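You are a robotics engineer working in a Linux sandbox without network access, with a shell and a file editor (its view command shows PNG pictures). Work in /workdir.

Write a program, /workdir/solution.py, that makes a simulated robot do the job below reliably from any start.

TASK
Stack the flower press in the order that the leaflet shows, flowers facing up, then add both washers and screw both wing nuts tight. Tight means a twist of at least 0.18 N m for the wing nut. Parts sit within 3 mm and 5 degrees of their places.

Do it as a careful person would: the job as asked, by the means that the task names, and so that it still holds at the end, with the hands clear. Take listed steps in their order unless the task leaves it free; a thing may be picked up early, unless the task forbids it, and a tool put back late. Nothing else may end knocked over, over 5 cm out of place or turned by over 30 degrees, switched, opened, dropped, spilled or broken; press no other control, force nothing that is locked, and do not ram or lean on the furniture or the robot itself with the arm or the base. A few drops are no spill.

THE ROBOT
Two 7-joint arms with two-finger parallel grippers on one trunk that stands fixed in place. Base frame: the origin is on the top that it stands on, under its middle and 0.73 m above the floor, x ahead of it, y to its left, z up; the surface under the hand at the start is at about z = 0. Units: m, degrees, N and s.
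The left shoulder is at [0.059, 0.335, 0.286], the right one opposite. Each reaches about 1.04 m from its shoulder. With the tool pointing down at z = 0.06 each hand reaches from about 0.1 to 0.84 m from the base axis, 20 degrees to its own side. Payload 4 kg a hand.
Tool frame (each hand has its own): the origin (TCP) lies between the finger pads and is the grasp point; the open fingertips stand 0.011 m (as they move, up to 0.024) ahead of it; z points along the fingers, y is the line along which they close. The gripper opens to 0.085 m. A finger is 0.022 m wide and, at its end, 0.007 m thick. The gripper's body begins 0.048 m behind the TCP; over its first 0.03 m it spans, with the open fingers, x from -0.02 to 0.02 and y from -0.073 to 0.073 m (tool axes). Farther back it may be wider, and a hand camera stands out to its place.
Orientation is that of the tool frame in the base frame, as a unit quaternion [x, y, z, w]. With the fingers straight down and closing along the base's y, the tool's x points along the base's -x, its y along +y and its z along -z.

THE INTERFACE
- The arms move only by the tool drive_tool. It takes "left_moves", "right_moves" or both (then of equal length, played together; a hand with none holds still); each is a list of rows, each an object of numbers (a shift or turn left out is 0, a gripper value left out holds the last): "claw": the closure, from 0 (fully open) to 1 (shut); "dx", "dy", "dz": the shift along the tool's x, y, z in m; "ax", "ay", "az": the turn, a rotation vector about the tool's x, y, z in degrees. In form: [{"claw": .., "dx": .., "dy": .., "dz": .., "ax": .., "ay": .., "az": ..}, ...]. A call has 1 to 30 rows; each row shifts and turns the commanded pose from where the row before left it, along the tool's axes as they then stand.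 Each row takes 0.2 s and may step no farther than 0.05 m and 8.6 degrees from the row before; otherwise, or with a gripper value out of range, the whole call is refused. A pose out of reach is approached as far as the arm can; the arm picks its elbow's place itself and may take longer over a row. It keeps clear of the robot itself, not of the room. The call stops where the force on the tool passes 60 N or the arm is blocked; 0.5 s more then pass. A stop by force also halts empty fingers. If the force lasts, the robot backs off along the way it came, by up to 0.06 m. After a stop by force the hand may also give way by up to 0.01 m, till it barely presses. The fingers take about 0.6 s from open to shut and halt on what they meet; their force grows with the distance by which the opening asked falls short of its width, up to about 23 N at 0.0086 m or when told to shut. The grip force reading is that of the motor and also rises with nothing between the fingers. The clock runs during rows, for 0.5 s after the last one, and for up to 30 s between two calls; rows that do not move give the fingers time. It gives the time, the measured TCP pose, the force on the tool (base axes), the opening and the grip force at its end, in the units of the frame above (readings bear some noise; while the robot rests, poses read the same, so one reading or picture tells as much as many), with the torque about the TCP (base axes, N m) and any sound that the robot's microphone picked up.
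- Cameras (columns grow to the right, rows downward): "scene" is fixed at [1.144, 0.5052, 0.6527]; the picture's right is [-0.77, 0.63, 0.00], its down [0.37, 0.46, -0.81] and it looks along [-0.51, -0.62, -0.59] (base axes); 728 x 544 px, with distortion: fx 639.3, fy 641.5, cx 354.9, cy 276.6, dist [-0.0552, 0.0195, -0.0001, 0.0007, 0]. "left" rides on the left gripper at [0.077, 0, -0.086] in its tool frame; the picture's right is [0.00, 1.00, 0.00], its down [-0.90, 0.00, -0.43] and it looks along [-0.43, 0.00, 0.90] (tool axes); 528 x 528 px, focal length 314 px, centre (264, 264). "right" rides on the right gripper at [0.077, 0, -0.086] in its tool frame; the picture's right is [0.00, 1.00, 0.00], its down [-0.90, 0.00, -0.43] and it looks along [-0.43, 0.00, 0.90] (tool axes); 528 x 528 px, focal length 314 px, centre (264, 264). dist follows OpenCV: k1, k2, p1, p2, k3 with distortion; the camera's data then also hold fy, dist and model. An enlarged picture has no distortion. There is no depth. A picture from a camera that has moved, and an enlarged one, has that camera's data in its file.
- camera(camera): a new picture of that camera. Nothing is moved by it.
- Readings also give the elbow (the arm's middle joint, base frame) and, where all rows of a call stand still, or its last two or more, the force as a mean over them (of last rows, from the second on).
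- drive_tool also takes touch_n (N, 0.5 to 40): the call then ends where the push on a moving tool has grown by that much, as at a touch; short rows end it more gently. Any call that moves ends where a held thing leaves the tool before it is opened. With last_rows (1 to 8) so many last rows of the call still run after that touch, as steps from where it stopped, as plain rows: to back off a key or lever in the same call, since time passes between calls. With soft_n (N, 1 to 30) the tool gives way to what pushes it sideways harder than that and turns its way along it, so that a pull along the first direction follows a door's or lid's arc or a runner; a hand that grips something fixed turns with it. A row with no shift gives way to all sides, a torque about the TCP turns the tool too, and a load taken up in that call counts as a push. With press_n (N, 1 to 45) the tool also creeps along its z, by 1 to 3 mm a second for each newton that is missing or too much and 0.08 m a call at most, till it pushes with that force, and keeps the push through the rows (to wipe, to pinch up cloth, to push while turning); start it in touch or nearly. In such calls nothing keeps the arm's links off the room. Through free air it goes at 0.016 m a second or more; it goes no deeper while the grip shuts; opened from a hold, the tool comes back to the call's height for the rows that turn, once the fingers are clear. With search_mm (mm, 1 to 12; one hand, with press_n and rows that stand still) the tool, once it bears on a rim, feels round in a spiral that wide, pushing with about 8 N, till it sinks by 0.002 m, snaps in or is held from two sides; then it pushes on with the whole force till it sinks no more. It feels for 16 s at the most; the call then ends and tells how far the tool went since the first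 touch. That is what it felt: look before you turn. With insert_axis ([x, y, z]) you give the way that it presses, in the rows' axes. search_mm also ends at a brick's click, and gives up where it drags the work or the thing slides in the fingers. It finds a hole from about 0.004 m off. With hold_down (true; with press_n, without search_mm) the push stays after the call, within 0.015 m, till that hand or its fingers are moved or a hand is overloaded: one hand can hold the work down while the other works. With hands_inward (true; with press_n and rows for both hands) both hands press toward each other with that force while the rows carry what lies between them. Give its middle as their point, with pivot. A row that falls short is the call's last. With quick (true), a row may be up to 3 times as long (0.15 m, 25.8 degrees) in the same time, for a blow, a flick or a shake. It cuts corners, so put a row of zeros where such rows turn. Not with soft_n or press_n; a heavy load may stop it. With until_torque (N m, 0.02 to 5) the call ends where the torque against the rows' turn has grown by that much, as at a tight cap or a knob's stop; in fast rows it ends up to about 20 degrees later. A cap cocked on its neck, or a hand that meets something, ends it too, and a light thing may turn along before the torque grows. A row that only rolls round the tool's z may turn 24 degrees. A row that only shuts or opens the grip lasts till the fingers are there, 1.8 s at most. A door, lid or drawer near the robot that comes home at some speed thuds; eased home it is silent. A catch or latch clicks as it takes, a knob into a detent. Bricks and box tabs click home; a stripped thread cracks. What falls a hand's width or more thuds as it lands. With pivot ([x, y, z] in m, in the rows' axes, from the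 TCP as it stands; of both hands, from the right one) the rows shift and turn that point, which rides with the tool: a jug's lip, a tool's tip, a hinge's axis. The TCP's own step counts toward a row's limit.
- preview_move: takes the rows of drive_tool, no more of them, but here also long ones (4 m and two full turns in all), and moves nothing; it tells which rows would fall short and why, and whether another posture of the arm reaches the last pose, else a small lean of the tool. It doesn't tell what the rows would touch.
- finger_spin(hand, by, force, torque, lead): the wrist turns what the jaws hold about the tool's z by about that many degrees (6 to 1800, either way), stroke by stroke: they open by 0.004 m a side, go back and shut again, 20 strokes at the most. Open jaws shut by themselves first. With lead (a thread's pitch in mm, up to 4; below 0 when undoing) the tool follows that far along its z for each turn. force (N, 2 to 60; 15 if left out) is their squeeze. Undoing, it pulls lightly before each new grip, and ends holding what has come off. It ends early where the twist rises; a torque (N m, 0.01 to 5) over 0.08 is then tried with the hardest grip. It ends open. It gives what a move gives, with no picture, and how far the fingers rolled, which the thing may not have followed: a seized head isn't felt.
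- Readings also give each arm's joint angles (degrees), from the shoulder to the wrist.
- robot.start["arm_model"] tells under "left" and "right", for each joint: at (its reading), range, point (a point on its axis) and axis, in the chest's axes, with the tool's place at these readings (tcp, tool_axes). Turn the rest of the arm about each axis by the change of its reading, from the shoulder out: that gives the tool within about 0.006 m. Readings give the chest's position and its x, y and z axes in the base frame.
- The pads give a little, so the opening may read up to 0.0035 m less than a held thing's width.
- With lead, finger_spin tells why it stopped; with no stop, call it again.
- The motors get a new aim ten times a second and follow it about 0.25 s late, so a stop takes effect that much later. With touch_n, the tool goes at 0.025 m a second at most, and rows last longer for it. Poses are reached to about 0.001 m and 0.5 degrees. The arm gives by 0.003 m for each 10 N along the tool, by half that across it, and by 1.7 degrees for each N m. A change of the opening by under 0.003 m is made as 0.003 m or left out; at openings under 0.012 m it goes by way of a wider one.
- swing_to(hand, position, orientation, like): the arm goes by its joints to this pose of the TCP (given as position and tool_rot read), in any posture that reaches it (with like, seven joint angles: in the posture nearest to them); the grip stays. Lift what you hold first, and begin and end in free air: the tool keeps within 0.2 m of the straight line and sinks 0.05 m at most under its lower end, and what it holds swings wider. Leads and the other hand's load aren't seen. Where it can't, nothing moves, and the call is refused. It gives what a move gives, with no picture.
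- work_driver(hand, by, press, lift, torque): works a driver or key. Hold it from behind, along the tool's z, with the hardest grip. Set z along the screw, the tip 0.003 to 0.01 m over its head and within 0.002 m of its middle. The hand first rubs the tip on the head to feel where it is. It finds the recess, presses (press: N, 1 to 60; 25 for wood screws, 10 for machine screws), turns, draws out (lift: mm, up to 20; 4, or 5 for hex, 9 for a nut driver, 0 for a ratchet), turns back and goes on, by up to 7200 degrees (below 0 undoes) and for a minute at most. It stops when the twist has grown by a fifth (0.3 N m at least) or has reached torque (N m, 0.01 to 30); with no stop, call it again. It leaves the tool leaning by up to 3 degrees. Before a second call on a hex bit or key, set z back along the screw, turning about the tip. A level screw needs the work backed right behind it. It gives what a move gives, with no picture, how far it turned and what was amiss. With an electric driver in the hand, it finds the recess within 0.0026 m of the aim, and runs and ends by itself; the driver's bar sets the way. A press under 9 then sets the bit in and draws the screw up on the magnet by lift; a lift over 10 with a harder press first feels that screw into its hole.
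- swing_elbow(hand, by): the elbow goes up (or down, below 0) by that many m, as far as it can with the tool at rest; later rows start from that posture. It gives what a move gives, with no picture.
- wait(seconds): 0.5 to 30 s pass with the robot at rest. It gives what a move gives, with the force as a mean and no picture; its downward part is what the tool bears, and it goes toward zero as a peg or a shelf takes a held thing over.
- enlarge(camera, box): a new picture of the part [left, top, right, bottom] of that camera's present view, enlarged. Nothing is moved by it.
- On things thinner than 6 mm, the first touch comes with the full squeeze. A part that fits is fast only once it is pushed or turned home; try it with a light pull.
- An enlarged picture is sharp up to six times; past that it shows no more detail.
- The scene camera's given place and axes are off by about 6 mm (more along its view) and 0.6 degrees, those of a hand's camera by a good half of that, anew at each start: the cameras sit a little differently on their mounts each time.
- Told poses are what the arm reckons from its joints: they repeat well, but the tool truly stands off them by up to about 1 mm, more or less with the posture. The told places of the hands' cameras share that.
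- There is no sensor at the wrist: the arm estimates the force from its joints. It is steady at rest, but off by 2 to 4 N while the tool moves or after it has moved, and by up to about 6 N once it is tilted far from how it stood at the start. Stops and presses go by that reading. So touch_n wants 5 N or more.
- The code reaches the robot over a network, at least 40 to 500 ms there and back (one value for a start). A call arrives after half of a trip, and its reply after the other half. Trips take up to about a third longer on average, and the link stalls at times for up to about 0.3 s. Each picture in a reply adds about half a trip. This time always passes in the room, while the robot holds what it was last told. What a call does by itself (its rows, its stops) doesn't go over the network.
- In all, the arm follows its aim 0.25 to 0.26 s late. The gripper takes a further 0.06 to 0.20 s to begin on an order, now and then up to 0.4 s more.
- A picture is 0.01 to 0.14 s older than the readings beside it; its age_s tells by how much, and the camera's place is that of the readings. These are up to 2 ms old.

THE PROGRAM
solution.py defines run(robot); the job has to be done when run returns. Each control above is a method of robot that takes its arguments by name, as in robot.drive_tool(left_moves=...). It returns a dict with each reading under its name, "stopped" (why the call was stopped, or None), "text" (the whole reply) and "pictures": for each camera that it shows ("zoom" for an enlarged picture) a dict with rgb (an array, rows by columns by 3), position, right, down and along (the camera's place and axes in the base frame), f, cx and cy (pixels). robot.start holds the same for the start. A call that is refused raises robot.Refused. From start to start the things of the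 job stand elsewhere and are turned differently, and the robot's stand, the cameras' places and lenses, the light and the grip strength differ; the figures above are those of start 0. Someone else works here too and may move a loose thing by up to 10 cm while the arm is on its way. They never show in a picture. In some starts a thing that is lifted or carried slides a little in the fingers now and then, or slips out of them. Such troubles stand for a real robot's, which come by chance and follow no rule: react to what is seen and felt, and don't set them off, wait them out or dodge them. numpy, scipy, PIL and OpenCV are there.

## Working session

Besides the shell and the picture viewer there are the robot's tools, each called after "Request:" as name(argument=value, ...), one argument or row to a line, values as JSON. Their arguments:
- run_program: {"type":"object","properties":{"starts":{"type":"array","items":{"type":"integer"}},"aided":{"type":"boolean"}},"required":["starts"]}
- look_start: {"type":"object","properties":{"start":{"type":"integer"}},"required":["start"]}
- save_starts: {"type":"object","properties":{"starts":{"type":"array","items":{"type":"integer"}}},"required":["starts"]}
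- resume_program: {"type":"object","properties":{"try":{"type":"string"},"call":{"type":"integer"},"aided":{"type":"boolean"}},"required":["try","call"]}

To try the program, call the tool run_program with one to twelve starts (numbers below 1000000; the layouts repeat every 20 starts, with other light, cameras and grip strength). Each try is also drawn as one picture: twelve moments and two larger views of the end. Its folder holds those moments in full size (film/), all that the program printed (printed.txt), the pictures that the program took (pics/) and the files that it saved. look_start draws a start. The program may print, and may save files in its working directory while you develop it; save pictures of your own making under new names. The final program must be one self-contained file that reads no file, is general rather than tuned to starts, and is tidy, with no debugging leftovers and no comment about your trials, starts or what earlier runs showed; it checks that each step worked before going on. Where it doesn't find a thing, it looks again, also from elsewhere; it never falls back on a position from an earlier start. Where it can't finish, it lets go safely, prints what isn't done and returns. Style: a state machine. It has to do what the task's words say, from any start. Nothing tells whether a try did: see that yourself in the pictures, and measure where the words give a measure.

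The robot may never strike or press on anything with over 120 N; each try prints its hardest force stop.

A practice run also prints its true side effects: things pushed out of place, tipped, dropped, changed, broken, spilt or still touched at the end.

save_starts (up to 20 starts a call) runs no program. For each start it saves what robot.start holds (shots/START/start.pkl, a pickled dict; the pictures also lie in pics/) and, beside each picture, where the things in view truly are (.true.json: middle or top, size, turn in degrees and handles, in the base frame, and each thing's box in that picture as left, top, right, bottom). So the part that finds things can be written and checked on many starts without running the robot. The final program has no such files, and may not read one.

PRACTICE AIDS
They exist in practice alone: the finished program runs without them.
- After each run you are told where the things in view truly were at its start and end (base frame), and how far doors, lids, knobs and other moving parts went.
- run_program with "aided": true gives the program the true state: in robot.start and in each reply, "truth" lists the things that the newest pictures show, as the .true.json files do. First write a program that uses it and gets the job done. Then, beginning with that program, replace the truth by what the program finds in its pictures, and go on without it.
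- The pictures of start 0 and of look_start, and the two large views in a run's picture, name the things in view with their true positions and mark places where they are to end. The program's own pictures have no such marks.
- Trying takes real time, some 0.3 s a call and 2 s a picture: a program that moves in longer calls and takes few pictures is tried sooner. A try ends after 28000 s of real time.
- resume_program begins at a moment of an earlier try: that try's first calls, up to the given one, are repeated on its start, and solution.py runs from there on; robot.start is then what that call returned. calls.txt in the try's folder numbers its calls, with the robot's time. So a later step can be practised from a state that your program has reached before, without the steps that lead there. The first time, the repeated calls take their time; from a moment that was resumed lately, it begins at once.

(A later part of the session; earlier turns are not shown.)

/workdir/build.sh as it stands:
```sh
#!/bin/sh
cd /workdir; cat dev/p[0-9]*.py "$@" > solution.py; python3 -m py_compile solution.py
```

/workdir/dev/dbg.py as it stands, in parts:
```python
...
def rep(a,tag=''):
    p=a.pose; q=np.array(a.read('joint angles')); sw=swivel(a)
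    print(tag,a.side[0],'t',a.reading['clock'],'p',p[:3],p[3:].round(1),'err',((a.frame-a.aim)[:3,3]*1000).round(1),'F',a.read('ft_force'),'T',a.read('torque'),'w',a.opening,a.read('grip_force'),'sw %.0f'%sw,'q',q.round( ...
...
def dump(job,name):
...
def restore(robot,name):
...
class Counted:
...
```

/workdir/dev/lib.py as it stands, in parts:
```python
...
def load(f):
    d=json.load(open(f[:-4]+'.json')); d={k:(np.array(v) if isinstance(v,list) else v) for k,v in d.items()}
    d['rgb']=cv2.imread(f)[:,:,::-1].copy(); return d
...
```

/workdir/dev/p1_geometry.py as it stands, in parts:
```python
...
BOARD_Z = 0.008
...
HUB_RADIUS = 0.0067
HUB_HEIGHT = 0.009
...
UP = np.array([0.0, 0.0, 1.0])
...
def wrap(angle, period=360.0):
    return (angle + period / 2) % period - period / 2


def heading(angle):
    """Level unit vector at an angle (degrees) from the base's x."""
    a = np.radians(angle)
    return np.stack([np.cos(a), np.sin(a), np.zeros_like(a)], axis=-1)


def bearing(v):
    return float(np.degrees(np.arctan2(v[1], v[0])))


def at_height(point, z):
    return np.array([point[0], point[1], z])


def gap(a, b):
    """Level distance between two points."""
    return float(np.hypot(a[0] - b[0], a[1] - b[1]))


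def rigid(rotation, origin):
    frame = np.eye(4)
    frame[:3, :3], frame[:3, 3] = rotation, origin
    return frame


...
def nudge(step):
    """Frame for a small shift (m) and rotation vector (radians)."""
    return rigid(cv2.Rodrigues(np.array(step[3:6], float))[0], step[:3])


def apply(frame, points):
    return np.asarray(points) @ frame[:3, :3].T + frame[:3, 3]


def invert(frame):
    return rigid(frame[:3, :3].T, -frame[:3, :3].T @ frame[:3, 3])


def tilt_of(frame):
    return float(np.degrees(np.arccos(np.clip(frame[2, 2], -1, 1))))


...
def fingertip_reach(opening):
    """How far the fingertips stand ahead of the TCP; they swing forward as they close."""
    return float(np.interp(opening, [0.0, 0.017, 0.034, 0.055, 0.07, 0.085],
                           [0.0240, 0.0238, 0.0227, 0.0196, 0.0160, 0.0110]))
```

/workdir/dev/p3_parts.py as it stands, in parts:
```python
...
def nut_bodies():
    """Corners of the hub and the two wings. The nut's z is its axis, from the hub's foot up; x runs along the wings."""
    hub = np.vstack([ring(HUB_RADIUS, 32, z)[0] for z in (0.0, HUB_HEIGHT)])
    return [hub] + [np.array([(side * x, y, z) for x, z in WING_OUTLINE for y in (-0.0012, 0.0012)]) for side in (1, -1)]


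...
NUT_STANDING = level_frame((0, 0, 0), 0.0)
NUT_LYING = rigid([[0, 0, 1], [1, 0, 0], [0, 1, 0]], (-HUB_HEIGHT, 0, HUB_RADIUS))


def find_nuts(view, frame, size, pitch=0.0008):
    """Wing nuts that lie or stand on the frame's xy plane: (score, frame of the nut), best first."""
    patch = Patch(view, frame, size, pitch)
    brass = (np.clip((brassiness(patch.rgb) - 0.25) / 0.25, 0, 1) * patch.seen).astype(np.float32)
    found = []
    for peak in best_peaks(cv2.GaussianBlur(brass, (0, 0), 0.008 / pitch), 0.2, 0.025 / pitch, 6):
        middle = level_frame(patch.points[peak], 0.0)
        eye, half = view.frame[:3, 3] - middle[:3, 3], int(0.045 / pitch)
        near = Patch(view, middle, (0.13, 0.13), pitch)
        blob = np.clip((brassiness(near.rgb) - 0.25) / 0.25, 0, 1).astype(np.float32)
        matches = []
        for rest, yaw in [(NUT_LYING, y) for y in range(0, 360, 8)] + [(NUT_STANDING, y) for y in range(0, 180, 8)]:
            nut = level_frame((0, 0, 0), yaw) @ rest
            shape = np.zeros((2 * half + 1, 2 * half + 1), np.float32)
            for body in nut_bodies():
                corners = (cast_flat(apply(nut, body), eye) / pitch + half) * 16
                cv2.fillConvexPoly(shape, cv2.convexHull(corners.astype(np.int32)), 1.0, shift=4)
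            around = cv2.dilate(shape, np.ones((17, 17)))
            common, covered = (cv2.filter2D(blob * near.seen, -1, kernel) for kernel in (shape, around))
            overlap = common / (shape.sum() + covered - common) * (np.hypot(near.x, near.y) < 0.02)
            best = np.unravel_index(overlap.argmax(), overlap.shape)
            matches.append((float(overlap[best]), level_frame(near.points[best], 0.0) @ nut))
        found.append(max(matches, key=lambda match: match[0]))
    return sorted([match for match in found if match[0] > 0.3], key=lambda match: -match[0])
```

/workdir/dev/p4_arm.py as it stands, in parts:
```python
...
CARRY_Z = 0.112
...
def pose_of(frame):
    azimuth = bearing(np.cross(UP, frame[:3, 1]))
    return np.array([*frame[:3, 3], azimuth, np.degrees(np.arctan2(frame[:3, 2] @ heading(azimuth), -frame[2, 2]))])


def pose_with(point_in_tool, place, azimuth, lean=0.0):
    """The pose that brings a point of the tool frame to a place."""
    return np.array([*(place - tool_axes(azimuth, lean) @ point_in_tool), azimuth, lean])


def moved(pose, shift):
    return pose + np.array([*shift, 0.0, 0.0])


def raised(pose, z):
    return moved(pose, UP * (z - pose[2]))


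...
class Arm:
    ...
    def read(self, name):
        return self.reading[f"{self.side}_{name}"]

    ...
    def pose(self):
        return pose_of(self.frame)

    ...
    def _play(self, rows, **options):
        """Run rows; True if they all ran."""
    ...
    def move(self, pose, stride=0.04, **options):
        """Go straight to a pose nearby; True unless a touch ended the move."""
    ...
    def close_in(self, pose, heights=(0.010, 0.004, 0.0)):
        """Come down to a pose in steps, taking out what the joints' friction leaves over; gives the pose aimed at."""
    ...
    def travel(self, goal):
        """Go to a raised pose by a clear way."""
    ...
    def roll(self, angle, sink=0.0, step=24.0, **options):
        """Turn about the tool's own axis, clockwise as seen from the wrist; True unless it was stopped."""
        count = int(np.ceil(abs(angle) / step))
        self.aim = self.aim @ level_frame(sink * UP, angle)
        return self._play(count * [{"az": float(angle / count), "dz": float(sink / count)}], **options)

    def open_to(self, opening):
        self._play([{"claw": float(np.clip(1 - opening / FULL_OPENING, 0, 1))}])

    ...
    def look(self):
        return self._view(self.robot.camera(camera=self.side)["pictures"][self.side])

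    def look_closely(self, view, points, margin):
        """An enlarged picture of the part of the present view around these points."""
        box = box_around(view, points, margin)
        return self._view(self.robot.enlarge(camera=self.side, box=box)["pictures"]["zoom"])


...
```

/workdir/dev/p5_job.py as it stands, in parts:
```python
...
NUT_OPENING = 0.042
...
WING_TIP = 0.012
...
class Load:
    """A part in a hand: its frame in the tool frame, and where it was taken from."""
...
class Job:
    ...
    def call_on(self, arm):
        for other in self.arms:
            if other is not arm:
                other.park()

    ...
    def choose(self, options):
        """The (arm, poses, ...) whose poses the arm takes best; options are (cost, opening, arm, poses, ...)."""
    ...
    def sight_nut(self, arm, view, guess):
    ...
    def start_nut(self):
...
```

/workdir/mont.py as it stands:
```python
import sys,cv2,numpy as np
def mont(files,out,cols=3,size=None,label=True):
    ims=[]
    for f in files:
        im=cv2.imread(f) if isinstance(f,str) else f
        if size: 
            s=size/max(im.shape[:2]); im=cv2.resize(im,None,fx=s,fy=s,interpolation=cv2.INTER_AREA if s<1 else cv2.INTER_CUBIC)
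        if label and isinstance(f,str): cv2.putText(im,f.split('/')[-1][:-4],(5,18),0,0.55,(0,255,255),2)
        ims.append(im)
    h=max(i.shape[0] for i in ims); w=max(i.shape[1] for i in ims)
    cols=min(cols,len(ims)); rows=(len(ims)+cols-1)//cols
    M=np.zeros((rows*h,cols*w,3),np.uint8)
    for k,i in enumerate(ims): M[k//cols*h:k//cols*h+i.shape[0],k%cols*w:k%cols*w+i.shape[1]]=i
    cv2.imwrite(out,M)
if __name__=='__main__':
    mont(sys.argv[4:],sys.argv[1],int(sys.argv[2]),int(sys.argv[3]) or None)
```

View /workdir/v/a.png

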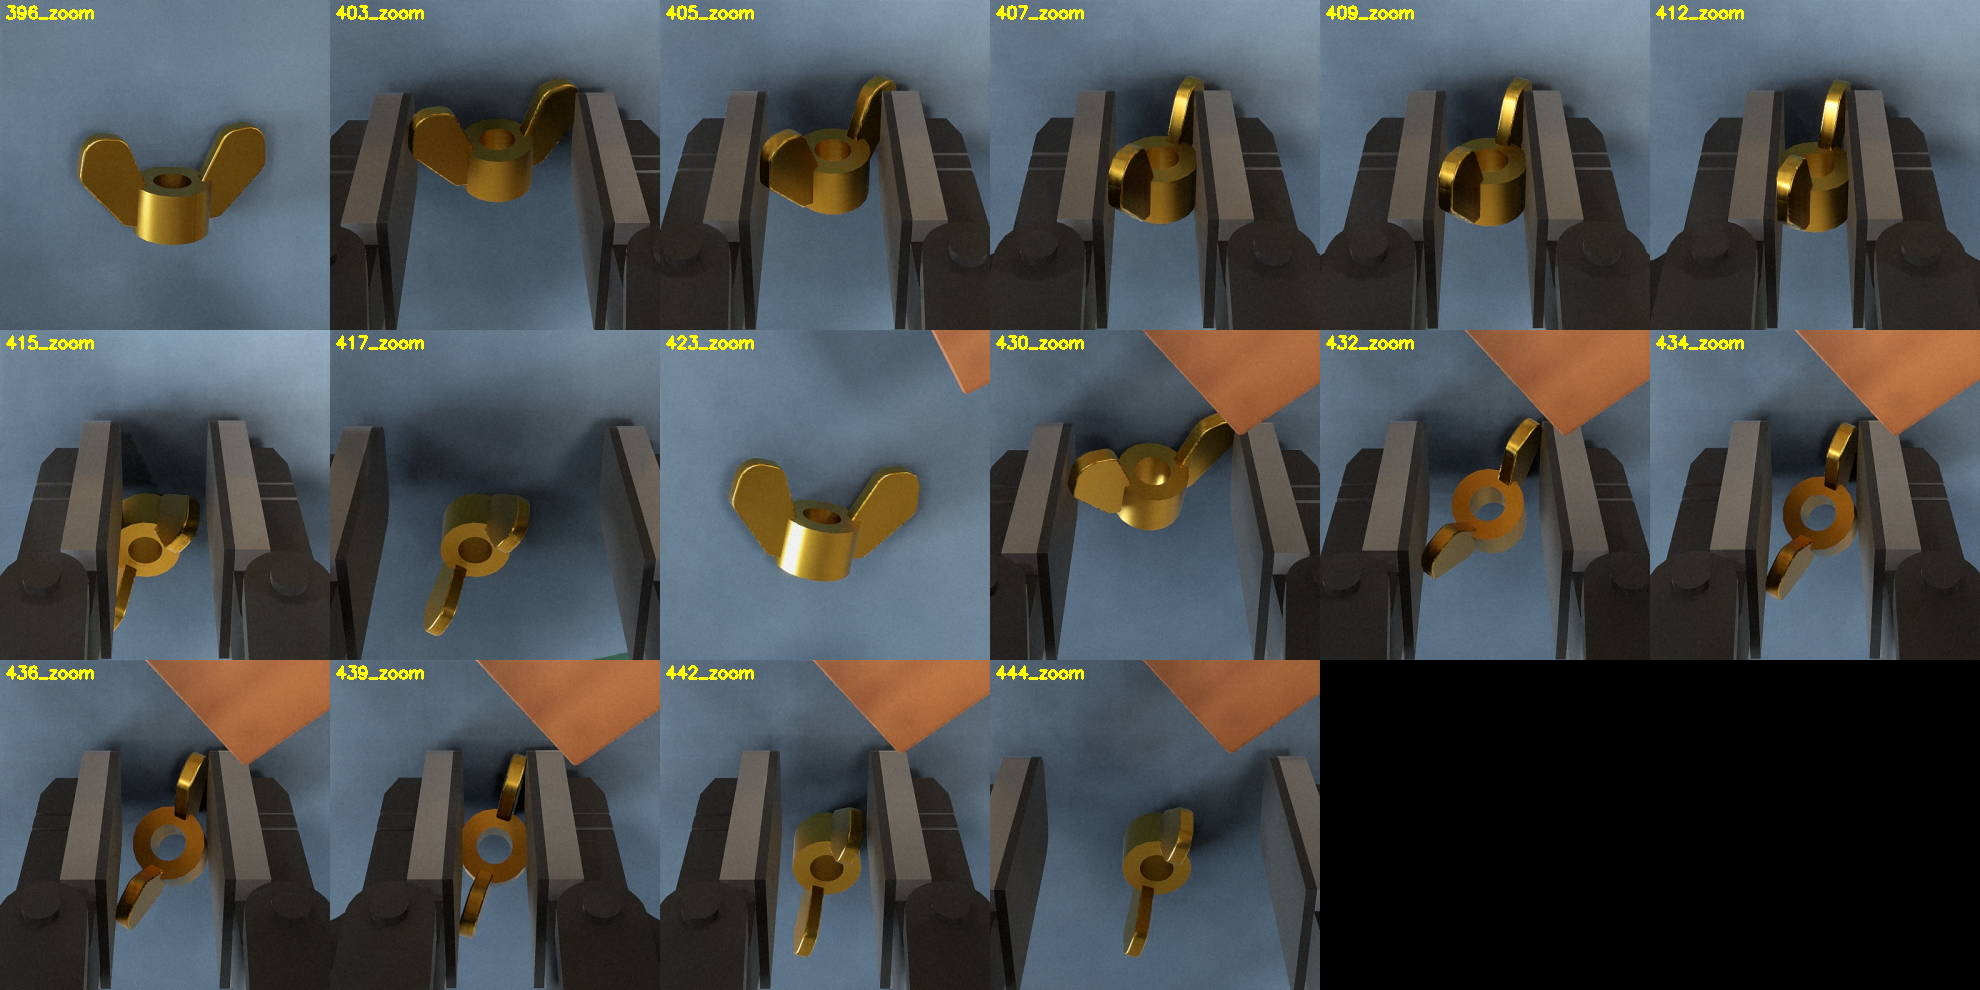

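```bash
cd /workdir && grep -o "stopp.*" runs/011_start1/printed.txt | sort | uniq -c; cat > dev/e5.py <<'E'
def truth(robot):
    for t in robot.last.get('truth',[]):
        if ('nut' in t['name'] and t['centre'][2]>0.04) or 'base' in t['name']: print('    ',{k:v for k,v in t.items() if k not in('box','size')})
def stand(job,nut):
    def lying_grip(nut,turn):
        return pose_with((0.006*(1 if turn==0 else -1),0,fingertip_reach(0.034)),at_height(apply(nut,WING_TIP*UP),BOARD_Z+0.002),bearing(nut[:3,2])+turn)
    options=[(turn/1000,NUT_OPENING,arm,[lying_grip(nut,turn),raised(lying_grip(nut,turn),CARRY_Z)],turn) for arm in job.arms for turn in (0,180)]
    arm,(grip,hover),turn=job.choose(options)
    job.call_on(arm)
    arm.open_to(NUT_OPENING); arm.travel(hover)
    nut=job.sight_nut(arm,arm.look(),nut[:3,3])
    grip=lying_grip(nut,turn)
    arm.move(moved(grip,0.016*UP)); arm.move(grip,touch_n=5); rep(arm,'down')
    arm.open_to(0); rep(arm,'shut')
    arm.move(moved(arm.pose,0.001*UP)); arm.open_to(0.017); arm.open_to(NUT_OPENING); rep(arm,'open')
    arm.move(hover)
    return arm,job.sight_nut(arm,arm.look(),nut[:3,3])
def lift(job,arm,nut):
    az=arm.pose[3]
    grip=pose_with((0,0,fingertip_reach(0.013)),at_height(nut[:3,3],BOARD_Z+0.003),az+wrap(bearing(nut[:3,0])-az,180))
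    arm.open_to(0.028)
    arm.close_in(grip,(0.024,0.0)); arm.open_to(0); rep(arm,'gripped')
    job.load=Load('nut',arm,invert(arm.frame)@nut,nut)
    arm.move(moved(grip, 0.01 * UP), stride=0.005)
def run(robot):
    robot=Counted(robot); job=restore(robot,'emb.pkl')
    arm,nut=stand(job,job.nuts.pop(0))
    lift(job,arm,nut)
    job.start_nut(); view=job.view; del job.view
    print('CALL',robot.n); dump(job,'job%d.pkl'%robot.n)
    def zoom(): arm.look_closely(view, apply(view.tool @ job.load.frame, 0.004 * UP), 0.022); truth(robot)
    zoom()
    arm.move(moved(job.aim,-0.008*UP),touch_n=5); rep(arm,'touch'); zoom()
    arm._play([{}]*4,press_n=6); rep(arm,'press'); zoom()
    for k in range(3):
        arm.aim=arm.frame
        arm.roll(180,step=15,press_n=6); rep(arm,'rolled'); print(arm.reading['text'][:300]); zoom()
        arm.aim=arm.frame
        arm.open_to(NUT_OPENING); rep(arm,'open'); zoom()
        arm.roll(-180); arm.open_to(0); rep(arm,'shut')
    print('CALL',robot.n); dump(job,'job%d.pkl'%robot.n)
E
./build.sh dev/dbg.py dev/_emb.py dev/e5.py
```

```text
      2 stopped in row 1 (right hand): the held thing left the tool; the commanded pose is now the
```

Request:
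resume_program(
  try="009_start1",
  call=345,
  aided=true,
)

```text
start 1: the program ran to its end; ended at 570 s after 50 calls; force stops 0; side effects: press base is still touched; press washer is still touched; picture: runs/012_start1/film.png
truly, at the start (base frame, m): press base middle [0.548, 0.053, 0.041], turned 135.0 degrees; cardboard spacer middle [0.829, -0.048, 0.017], turned 133.0 degrees; fern blotter middle [0.387, 0.274, 0.016], turned 136.0 degrees; cardboard spacer middle [0.327, 0.214, 0.017], turned 134.0 degrees; poppy blotter middle [0.769, -0.108, 0.016], turned 133.0 degrees; cardboard spacer middle [0.709, -0.168, 0.017], turned 136.0 degrees; marigold blotter middle [0.267, 0.154, 0.016], turned 134.0 degrees; cardboard spacer middle [0.447, 0.334, 0.017], turned 133.0 degrees; lavender blotter middle [0.649, -0.228, 0.016], turned 136.0 degrees; cardboard spacer middle [0.638, 0.143, 0.017], turned 134.0 degrees; press lid middle [0.46, -0.015, 0.021], turned 134.0 degrees; washer middle [0.686, 0.0, 0.016], turned 135.0 degrees; washer middle [0.495, 0.191, 0.016], turned 135.0 degrees; wing nut middle [0.579, -0.119, 0.015], turned 120.0 degrees; wing nut middle [0.432, 0.098, 0.015], turned 96.0 degrees; flower press leaflet middle [0.314, -0.117, 0.133], turned 133.0 degrees
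truly, at the end (base frame, m): press base middle [0.549, 0.055, 0.041], turned 134.0 degrees; cardboard spacer middle [0.55, 0.055, 0.049], turned 134.0 degrees; fern blotter middle [0.549, 0.055, 0.027], turned 134.0 degrees; cardboard spacer middle [0.55, 0.054, 0.024], turned 134.0 degrees; poppy blotter middle [0.549, 0.055, 0.033], turned 134.0 degrees; cardboard spacer middle [0.548, 0.055, 0.03], turned 134.0 degrees; marigold blotter middle [0.549, 0.055, 0.04], turned 134.0 degrees; cardboard spacer middle [0.548, 0.055, 0.043], turned 134.0 degrees; lavender blotter middle [0.549, 0.055, 0.046], turned 134.0 degrees; cardboard spacer middle [0.549, 0.055, 0.037], turned 134.0 degrees; press lid middle [0.55, 0.055, 0.057], turned 134.0 degrees; washer middle [0.503, 0.102, 0.064], turned 141.0 degrees; washer middle [0.595, 0.007, 0.064], turned 141.0 degrees; wing nut middle [0.547, -0.117, 0.015], turned -123.0 degrees; wing nut middle [0.432, 0.096, 0.015], turned 96.0 degrees; blue project board middle [0.548, 0.053, 0.008], turned 135.0 degrees
35.   54.  -21.   63.   19.   66. -106.] 
     {'name': 'press base', 'centre': [0.548, 0.053, 0.041], 'yaw': 135.0, 'tilt': 0, 'foot_top_z': [0.008, 0.074]}
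shut r t 541.6 p [0.5014 0.1012 0.0933] [129.9   0. ] err [-1.9  0.5 -3.9] F [-2.1, -1.3, 0.9] T [0.22, -0.13, -0.14] w 0.0055 21.2 sw 52 q [ 22.  65. -58.  62.  52.  77.  57.] 
rolled r t 547.1 p [0.5031 0.0999 0.089 ] [-50.2   0.1] err [ 1.7 -1.3 -4.3] F [-0.1, -2.0, 3.3] T [-0.09, 0.18, -0.1] w 0.0055 20.8 sw 15 q [  36.   54.  -17.   63.   15.   64. -103.] 
clock: 547.1
left_position: [0.3819, 0.6222, 0.3702]
left_tool_rot: [0.905, -0.425, 0.001, 0.0]
left_ft_force: [1.1, 1.0, 0.1]
left_torque: [0.11, 0.27, -0.03]
left_gripper_width: 0.0361
left_grip_force: 0.0
left_joint angles: [-63.6, 19.5, -31.6, 74.2, 10.0, 89.0, 83.6]
left_elbow: [0.1149, 0.4549,
     {'name': 'press base', 'centre': [0.549, 0.054, 0.041], 'yaw': 134.0, 'tilt': 0, 'foot_top_z': [0.008, 0.074]}
open r t 549.4 p [0.5031 0.0999 0.089 ] [-50.2   0.1] err [0. 0. 0.] F [0.3, 0.0, -1.0] T [-0.05, 0.17, -0.16] w 0.0421 0.1 sw 15 q [  36.   54.  -17.   63.   15.   64. -103.] 
     {'name': 'press base', 'centre': [0.549, 0.054, 0.041], 'yaw': 134.0, 'tilt': 0, 'foot_top_z': [0.008, 0.074]}
shut r t 555.6 p [0.502  0.1013 0.0893] [130.1  -0. ] err [-1.1  1.4  0.3] F [-2.6, -3.6, 4.5] T [0.34, -0.07, -0.12] w 0.0055 21.7 sw 60 q [ 21.  68. -65.  62.  59.  80.  55.] 
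rolled r t 561.1 p [0.5038 0.0995 0.0887] [-49.9   0.2] err [ 1.8 -1.8 -0.6] F [-1.9, -3.3, 7.3] T [-0.22, -0.07, 0.11] w 0.0055 21.3 sw 22 q [  33.   56.  -26.   63.   23.   66. -108.] 
clock: 561.1
left_position: [0.3819, 0.6222, 0.3702]
left_tool_rot: [0.905, -0.425, 0.001, 0.0]
left_ft_force: [1.1, 1.0, 0.1]
left_torque: [0.11, 0.29, -0.06]
left_gripper_width: 0.0361
left_grip_force: 0.0
left_joint angles: [-63.6, 19.4, -31.6, 74.2, 10.0, 89.0, 83.6]
left_elbow: [0.1149, 0.4549,
     {'name': 'press base', 'centre': [0.549, 0.054, 0.041], 'yaw': 134.0, 'tilt': 0, 'foot_top_z': [0.008, 0.074]}
open r t 563.4 p [0.5037 0.0995 0.0885] [-49.9   0.1] err [-0.1  0.  -0.2] F [-1.0, 0.3, -0.1] T [-0.19, -0.12, 0.05] w 0.0421 0.0 sw 22 q [  33.   56.  -26.   63.   23.   66. -108.] 
     {'name': 'press base', 'centre': [0.548, 0.054, 0.041], 'yaw': 134.0, 'tilt': 0, 'foot_top_z': [0.008, 0.074]}
shut r t 569.4 p [0.5034 0.1016 0.0888] [130.4   0.1] err [-0.4  2.1  0.1] F [-2.8, -2.2, 8.1] T [0.02, -0.25, -0.15] w 0.0055 21.8 sw 61 q [ 20.  69. -67.  62.  60.  81.  55.] 
CALL 50
```

```bash
cd /workdir; head -32 runs/012_start1/printed.txt | cut -c1-260; tail -52 runs/012_start1/calls.txt | head -34; python mont.py v/a.png 4 450 runs/012_start1/fit*.jpg $(ls runs/012_start1/pics/*zoom.png | tail -14 | head -8)
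```

```text
   nut [ 0.579 -0.121  0.014] 119.773 90.343 0.312 0.962
down r t 499.4 p [ 0.576  -0.1225  0.0325] [30.1 -0.1] err [-0.4  0.1 -0.2] F [0.8, -0.3, 0.0] T [-0.26, 0.03, 0.03] w 0.0421 0.1 sw 37 q [ -0.  59. -43.  81.  44.  58. -23.] 
shut r t 501.3 p [ 0.5788 -0.1232  0.0379] [29.9  0.2] err [ 2.4 -0.6  5.2] F [-0.2, -5.5, 6.4] T [0.25, -0.25, -0.17] w 0.0129 22.9 sw 37 q [ -0.  59. -43.  80.  44.  58. -23.] 
open r t 504.9 p [ 0.5789 -0.123   0.0389] [30.  -0.1] err [ 0.1  0.2 -0. ] F [-0.4, -2.8, -1.1] T [0.41, -0.01, -0.13] w 0.0416 0.0 sw 37 q [ -0.  59. -44.  80.  44.  59. -22.] 
   nut [ 0.545 -0.113  0.013] -125.975 101.271 0.132 0.417
   close_in 0.024 [ 0.167 -0.417 -0.253] [0.126 0.154]
   close_in 0.0 [ 0.067  0.383 -0.453] [0.024 0.154]
gripped r t 513.6 p [ 0.5535 -0.1177  0.04  ] [53.9  0.2] err [0.9 1.  5.4] F [-0.5, -2.0, 8.5] T [0.26, -0.16, -0.14] w 0.0092 22.4 sw 41 q [ -2.  59. -49.  85.  49.  58.  -5.] 
   in hand [-0.288  0.496  1.797] [0.095 0.122 0.442] 0.0 [ 0.043 -0.178  0.   ]
   nut in tool [-0.899 -2.377 25.34 ] [-0.031 -0.98   0.195]
   close_in 0.008 [-0.35   0.175  0.64 ] [0.055 0.097]
   close_in 0.004 [ 0.05  -0.825 -0.36 ] [ 0.055 -0.007]
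   close_in 0.0 [-0.05   0.275 -0.16 ] [ 0.055 -0.007]
CALL 27
     {'name': 'press base', 'centre': [0.548, 0.053, 0.041], 'yaw': 135.0, 'tilt': 0, 'foot_top_z': [0.008, 0.074]}
touch r t 525.6 p [0.5023 0.101  0.0972] [129.9   0. ] err [0. 0. 0.] F [-0.7, -2.7, 0.3] T [0.08, 0.03, -0.03] w 0.0 18.8 sw 56 q [ 22.  66. -62.  61.  55.  80.  56.] stopped in row 1 (right hand): the force on the tool changed by as much as was asked; the 
     {'name': 'press base', 'centre': [0.548, 0.053, 0.041], 'yaw': 135.0, 'tilt': 0, 'foot_top_z': [0.008, 0.074]}
press r t 527.7 p [0.5023 0.1011 0.0971] [129.9   0. ] err [ 0.   0.1 -0.1] F [-1.9, -4.2, 5.8] T [0.03, 0.05, -0.03] w 0.0 19.3 sw 56 q [ 22.  66. -62.  61.  55.  80.  56.] 
     {'name': 'press base', 'centre': [0.548, 0.053, 0.041], 'yaw': 135.0, 'tilt': 0, 'foot_top_z': [0.008, 0.074]}
rolled r t 533.6 p [0.5033 0.1007 0.0972] [-50.1   0. ] err [ 1.  -0.4  0.1] F [2.3, -3.1, 4.0] T [0.52, 0.21, -0.27] w 0.0 19.2 sw 19 q [  35.   54.  -22.   62.   19.   66. -106.] 
clock: 533.6
left_position: [0.3819, 0.6222, 0.3702]
left_tool_rot: [0.905, -0.425, 0.001, 0.0]
left_ft_force: [1.2, 0.9, 0.2]
left_torque: [0.13, 0.29, -0.02]
left_gripper_width: 0.0361
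left_grip_force: 0.1
left_joint angles: [-63.6, 19.5, -31.7, 74.2, 10.0, 89.0, 83.6]
left_elbow: [0.1151, 0.4559,
     {'name': 'press base', 'centre': [0.548, 0.053, 0.041], 'yaw': 135.0, 'tilt': 0, 'foot_top_z': [0.008, 0.074]}
open r t 535.9 p [0.5032 0.1007 0.0967] [-50.1   0. ] err [-0.1  0.  -0.5] F [1.8, -2.3, -1.1] T [0.3, 0.25, -0.21] w 0.0423 0.1 sw 19 q [  35.   54.  -21.   63.   19.   66. -106.] 
     {'name': 'press base', 'centre': [0.548, 0.053, 0.041], 'yaw': 135.0, 'tilt': 0, 'foot_top_z': [0.008, 0.074]}
344 483.1 s camera
345 483.6 s enlarge
346 487.7 s drive_tool
347 488.9 s drive_tool
348 493.8 s drive_tool
349 494.1 s camera
350 494.9 s enlarge
351 497.9 s drive_tool
352 499.4 s drive_tool
353 501.3 s drive_tool
354 502.2 s drive_tool
355 503.5 s drive_tool
356 504.9 s drive_tool
357 506.2 s drive_tool
358 506.6 s camera
359 507.3 s enlarge
360 509.8 s drive_tool
361 511.2 s drive_tool
362 512.2 s drive_tool
363 513.6 s drive_tool
364 515.0 s drive_tool
365 516.5 s drive_tool
366 519.4 s drive_tool
367 519.7 s camera
368 520.1 s enlarge
369 520.6 s enlarge
370 521.9 s drive_tool
371 522.9 s drive_tool
372 523.9 s drive_tool
373 524.1 s enlarge
374 525.6 s drive_tool
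375 525.9 s enlarge
376 527.7 s drive_tool
377 528.0 s enlarge
```

View /workdir/v/a.png

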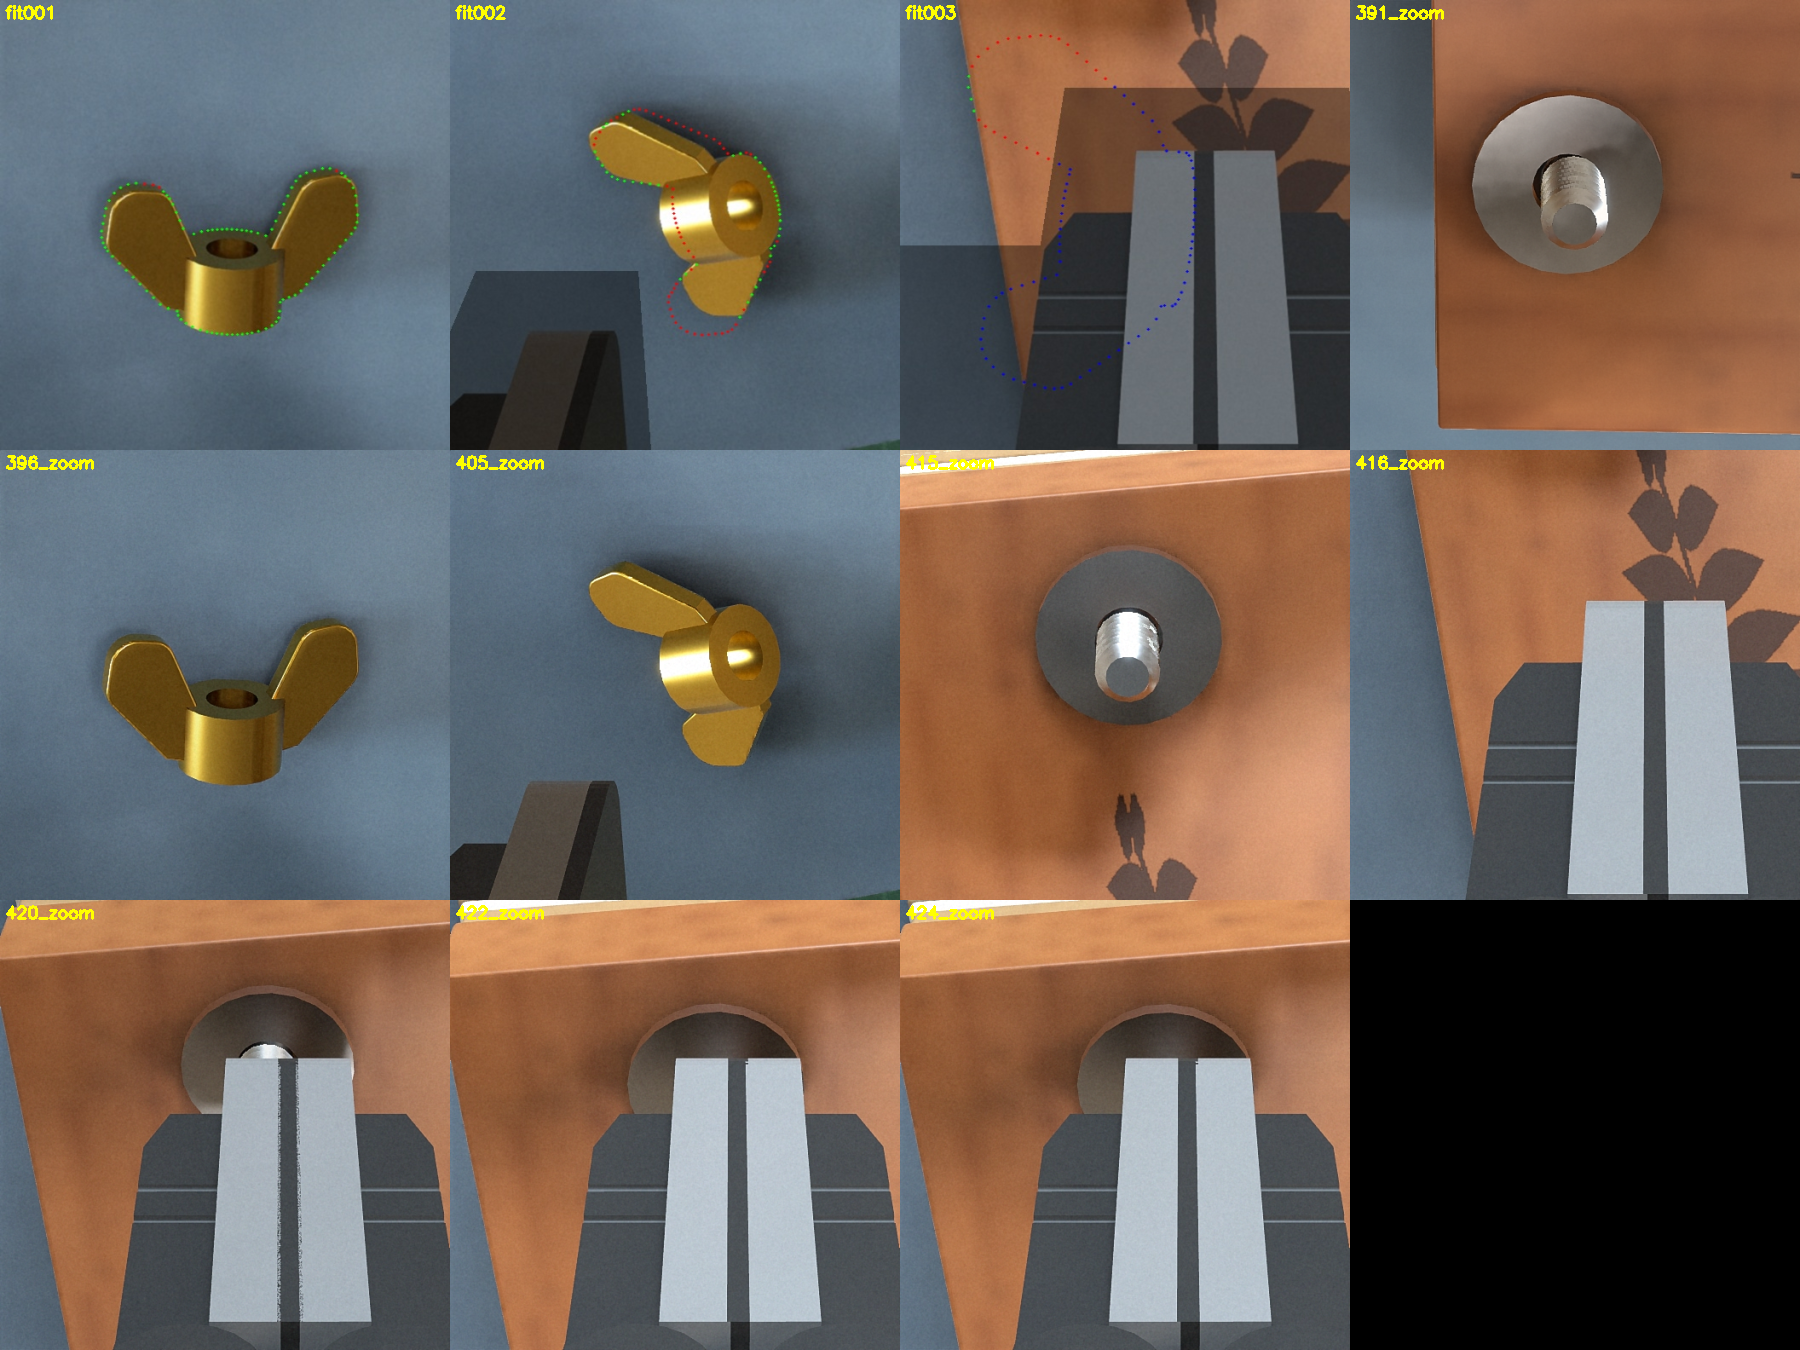

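```bash
cd /workdir && python - <<'E'
s=open('dev/p3_parts.py').read()
s=s.replace("for y in (-0.0012, 0.0012)","for y in (-0.0014, 0.0014)")
s=s.replace("""NUT_LYING = rigid([[0, 0, 1], [1, 0, 0], [0, 1, 0]], (-HUB_HEIGHT, 0, HUB_RADIUS))
""","""NUT_LYING = rigid([[0, 0, 1], [1, 0, 0], [0, 1, 0]], (-HUB_HEIGHT, 0, HUB_RADIUS))
NUT_ON_WINGS = nudge([0, 0, 0, 0, np.radians(29), 0]) @ NUT_LYING
""")
s=s.replace("[(NUT_LYING, y) for y in range(0, 360, 8)] + [(NUT_STANDING, y) for y in range(0, 180, 8)]","itertools.product((NUT_STANDING, NUT_LYING, NUT_ON_WINGS), range(0, 360, 8))")
open('dev/p3_parts.py','w').write(s)
s=open('dev/e5.py').read()
s=s.replace("BOARD_Z+0.002)","BOARD_Z+0.005)")
s=s.replace("""arm.open_to(0); rep(arm,'shut')
    arm.move(moved(arm.pose,0.001*UP)); arm.open_to(0.017); arm.open_to(NUT_OPENING)""","""arm._play([{'claw':1-w/0.085} for w in (0.034,0.030,0.026,0.022,0.018,0.0)]); rep(arm,'shut')
    v=arm.look(); arm.look_closely(v, apply(v.tool,(0,0,0.012)), 0.03)
    arm.open_to(0.017); arm.open_to(NUT_OPENING)""")
s=s.replace("    lift(job,arm,nut)\n    job.start","    assert tilt_of(nut)<20\n    lift(job,arm,nut)\n    job.start")
s=s.replace("print(arm.reading['text'][:300]); ","")
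open('dev/e5.py','w').write(s)
E
./build.sh dev/dbg.py dev/_emb.py dev/e5.py
```

```text
(no output)
```

Request:
resume_program(
  try="009_start1",
  call=345,
  aided=true,
)

```text
start 1: the program crashed; ended at 508 s after 15 calls; force stops 0; side effects: none; picture: runs/013_start1/film.png
truly, at the start (base frame, m): press base middle [0.548, 0.053, 0.041], turned 135.0 degrees; cardboard spacer middle [0.829, -0.048, 0.017], turned 133.0 degrees; fern blotter middle [0.387, 0.274, 0.016], turned 136.0 degrees; cardboard spacer middle [0.327, 0.214, 0.017], turned 134.0 degrees; poppy blotter middle [0.769, -0.108, 0.016], turned 133.0 degrees; cardboard spacer middle [0.709, -0.168, 0.017], turned 136.0 degrees; marigold blotter middle [0.267, 0.154, 0.016], turned 134.0 degrees; cardboard spacer middle [0.447, 0.334, 0.017], turned 133.0 degrees; lavender blotter middle [0.649, -0.228, 0.016], turned 136.0 degrees; cardboard spacer middle [0.638, 0.143, 0.017], turned 134.0 degrees; press lid middle [0.46, -0.015, 0.021], turned 134.0 degrees; washer middle [0.686, 0.0, 0.016], turned 135.0 degrees; washer middle [0.495, 0.191, 0.016], turned 135.0 degrees; wing nut middle [0.579, -0.119, 0.015], turned 120.0 degrees; wing nut middle [0.432, 0.098, 0.015], turned 96.0 degrees; flower press leaflet middle [0.314, -0.117, 0.133], turned 133.0 degrees
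truly, at the end (base frame, m): press base middle [0.548, 0.053, 0.041], turned 135.0 degrees; cardboard spacer middle [0.548, 0.053, 0.049], turned 135.0 degrees; fern blotter middle [0.548, 0.053, 0.027], turned 135.0 degrees; cardboard spacer middle [0.549, 0.053, 0.024], turned 135.0 degrees; poppy blotter middle [0.548, 0.053, 0.033], turned 135.0 degrees; cardboard spacer middle [0.547, 0.053, 0.03], turned 135.0 degrees; marigold blotter middle [0.548, 0.053, 0.04], turned 135.0 degrees; cardboard spacer middle [0.547, 0.053, 0.043], turned 135.0 degrees; lavender blotter middle [0.548, 0.053, 0.046], turned 135.0 degrees; cardboard spacer middle [0.548, 0.053, 0.037], turned 135.0 degrees; press lid middle [0.548, 0.054, 0.057], turned 135.0 degrees; washer middle [0.501, 0.1, 0.064], turned 142.0 degrees; washer middle [0.595, 0.006, 0.064], turned 135.0 degrees; wing nut middle [0.582, -0.124, 0.015], turned 114.0 degrees; wing nut middle [0.432, 0.096, 0.015], turned 96.0 degrees; blue project board middle [0.548, 0.053, 0.008], turned 135.0 degrees
   nut [ 0.579 -0.121  0.014] 118.821 88.054 0.409 0.864
down r t 499.0 p [ 0.5758 -0.1228  0.0359] [27.9  0. ] err [-0.6 -0.   0.2] F [-1.2, -1.4, -0.8] T [0.05, -0.11, 0.04] w 0.0421 0.1 sw 37 q [ -0.  59. -43.  81.  44.  58. -25.] 
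shut r t 501.4 p [ 0.576  -0.1221  0.0373] [27.9  0.3] err [-0.4  0.7  1.6] F [-1.6, -0.2, 1.8] T [-0.05, -0.23, 0.01] w 0.0223 22.2 sw 37 q [ -0.  58. -43.  81.  44.  58. -25.] 
open r t 504.9 p [ 0.576  -0.1225  0.0356] [27.9  0.1] err [-0.4  0.3 -0.1] F [0.2, -2.7, -1.5] T [0.31, 0.01, -0.18] w 0.0421 0.1 sw 37 q [ -0.  59. -43.  81.  44.  58. -25.] 
   nut [ 0.581 -0.125  0.014] 114.136 86.258 0.398 0.85
Traceback (most recent call last):
  File "solution.py", line 1497, in run
    assert tilt_of(nut)<20
           ^^^^^^^^^^^^^^^
AssertionError
```

```bash
cd /workdir; d=$(ls -d runs/* | tail -1); cat $d/printed.txt | cut -c1-230 | head -50; python mont.py v/a.png 5 380 $d/fit*.jpg $(ls $d/pics/*zoom.png | tail -n +3)
```

```text
   nut [ 0.579 -0.121  0.014] 118.821 88.054 0.409 0.864
down r t 499.0 p [ 0.5758 -0.1228  0.0359] [27.9  0. ] err [-0.6 -0.   0.2] F [-1.2, -1.4, -0.8] T [0.05, -0.11, 0.04] w 0.0421 0.1 sw 37 q [ -0.  59. -43.  81.  44.  58. -25.] 
shut r t 501.4 p [ 0.576  -0.1221  0.0373] [27.9  0.3] err [-0.4  0.7  1.6] F [-1.6, -0.2, 1.8] T [-0.05, -0.23, 0.01] w 0.0223 22.2 sw 37 q [ -0.  58. -43.  81.  44.  58. -25.] 
open r t 504.9 p [ 0.576  -0.1225  0.0356] [27.9  0.1] err [-0.4  0.3 -0.1] F [0.2, -2.7, -1.5] T [0.31, 0.01, -0.18] w 0.0421 0.1 sw 37 q [ -0.  59. -43.  81.  44.  58. -25.] 
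   nut [ 0.581 -0.125  0.014] 114.136 86.258 0.398 0.85
Traceback (most recent call last):
  File "solution.py", line 1497, in run
    assert tilt_of(nut)<20
           ^^^^^^^^^^^^^^^
AssertionError
```

View /workdir/v/a.png

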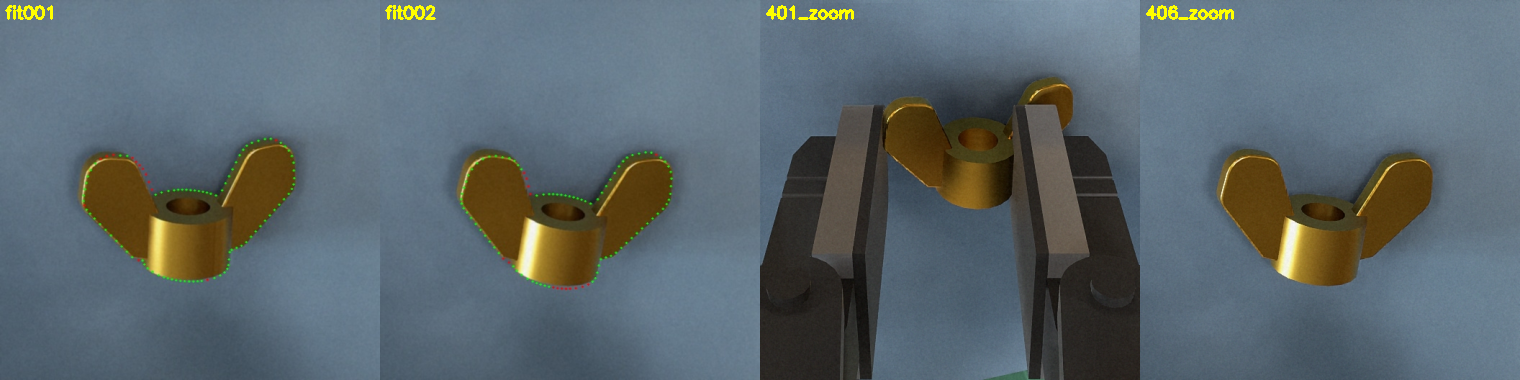

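```bash
cd /workdir && cat > dev/e6.py <<'E'
def tr(robot,p):
    T=[t for t in robot.last.get('truth',[]) if 'nut' in t['name'] and gap(t['centre'],p)<0.06]
    return [(t['centre'],t['yaw'],t['tilt']) for t in T]
def run(robot):
    robot=Counted(robot); job=restore(robot,'emb.pkl')
    nut=job.nuts[0]; arm=job.arms[1]; job.call_on(arm); home=np.array([0.62,-0.09,0.008])
    def lying_grip(nut,turn,h):
        return pose_with((0.006*(1 if turn==0 else -1),0,fingertip_reach(0.034)),at_height(apply(nut,WING_TIP*UP),BOARD_Z+h),bearing(nut[:3,2])+turn)
    def st(tag):
        robot.enlarge(camera='right',box=[180,230,348,398])
        print('     ',tag,'z %.1f'%((arm.pose[2]-0.032)*1000),'w %.1f'%(arm.opening*1000),'F',arm.read('ft_force'),tr(robot,arm.pose),flush=True)
    def claws(ws): arm._play([{'claw':1-w/0.085} for w in ws])
    arm.open_to(NUT_OPENING); arm.travel(raised(lying_grip(nut,0,0),CARRY_Z))
    nut=job.sight_nut(arm,arm.look(),nut[:3,3])
    for rec in 'BABABABABA':
        if tilt_of(nut)<30:
            az=arm.pose[3]+wrap(bearing(nut[:3,0])-arm.pose[3],180)
            d=heading(az+90); d=d*np.sign(d@(home-nut[:3,3]))
            p=pose_with((0,0,0.024),at_height(nut[:3,3]-d*0.014,BOARD_Z+0.012),az)
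            arm.open_to(0.0); arm.travel(raised(p,CARRY_Z)); arm.move(p); arm.move(moved(p,d*0.026)); arm.open_to(NUT_OPENING); arm.move(raised(p,CARRY_Z))
            nut=job.sight_nut(arm,arm.look(),nut[:3,3]+d*0.01)
            if tilt_of(nut)<30: continue
        print('RECIPE',rec,tr(robot,nut[:3,3]))
        options=[(abs(wrap(lying_grip(nut,turn,0)[3]-arm.pose[3]))/1000,NUT_OPENING,arm,[lying_grip(nut,turn,0.0015),raised(lying_grip(nut,turn,0),CARRY_Z)],turn) for turn in (0,180)]
        _,(grip,hover),turn=job.choose(options); fwd=heading(bearing(nut[:3,2]))
        arm.travel(hover); aim=arm.close_in(moved(grip,0.016*UP),(0.0,)); arm.move(moved(aim,-0.016*UP),touch_n=5)
        grip=pose_of(arm.aim); print('      z %.1f'%((arm.pose[2]-0.0307)*1000))
        if rec=='A':
            arm.open_to(0); st('shut')
            arm.move(moved(grip,-0.009*fwd-0.002*UP),stride=0.003); st('drag')
            arm.aim=arm.frame; arm.move(moved(arm.pose,0.001*UP))
        else:
            claws([0.018]); st('18')
            arm.move(moved(grip,0.006*UP)); st('up')
            arm.open_to(0); st('shut')
        arm.open_to(0.017); arm.open_to(NUT_OPENING); arm.move(hover)
        nut=job.sight_nut(arm,arm.look(),nut[:3,3]); print('   RESULT',tr(robot,nut[:3,3]))
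E
sed -i "s/^            note('close_in'.*$//" dev/p4_arm.py; ./build.sh dev/dbg.py dev/_emb.py dev/e6.py
```

```text
(no output)
```

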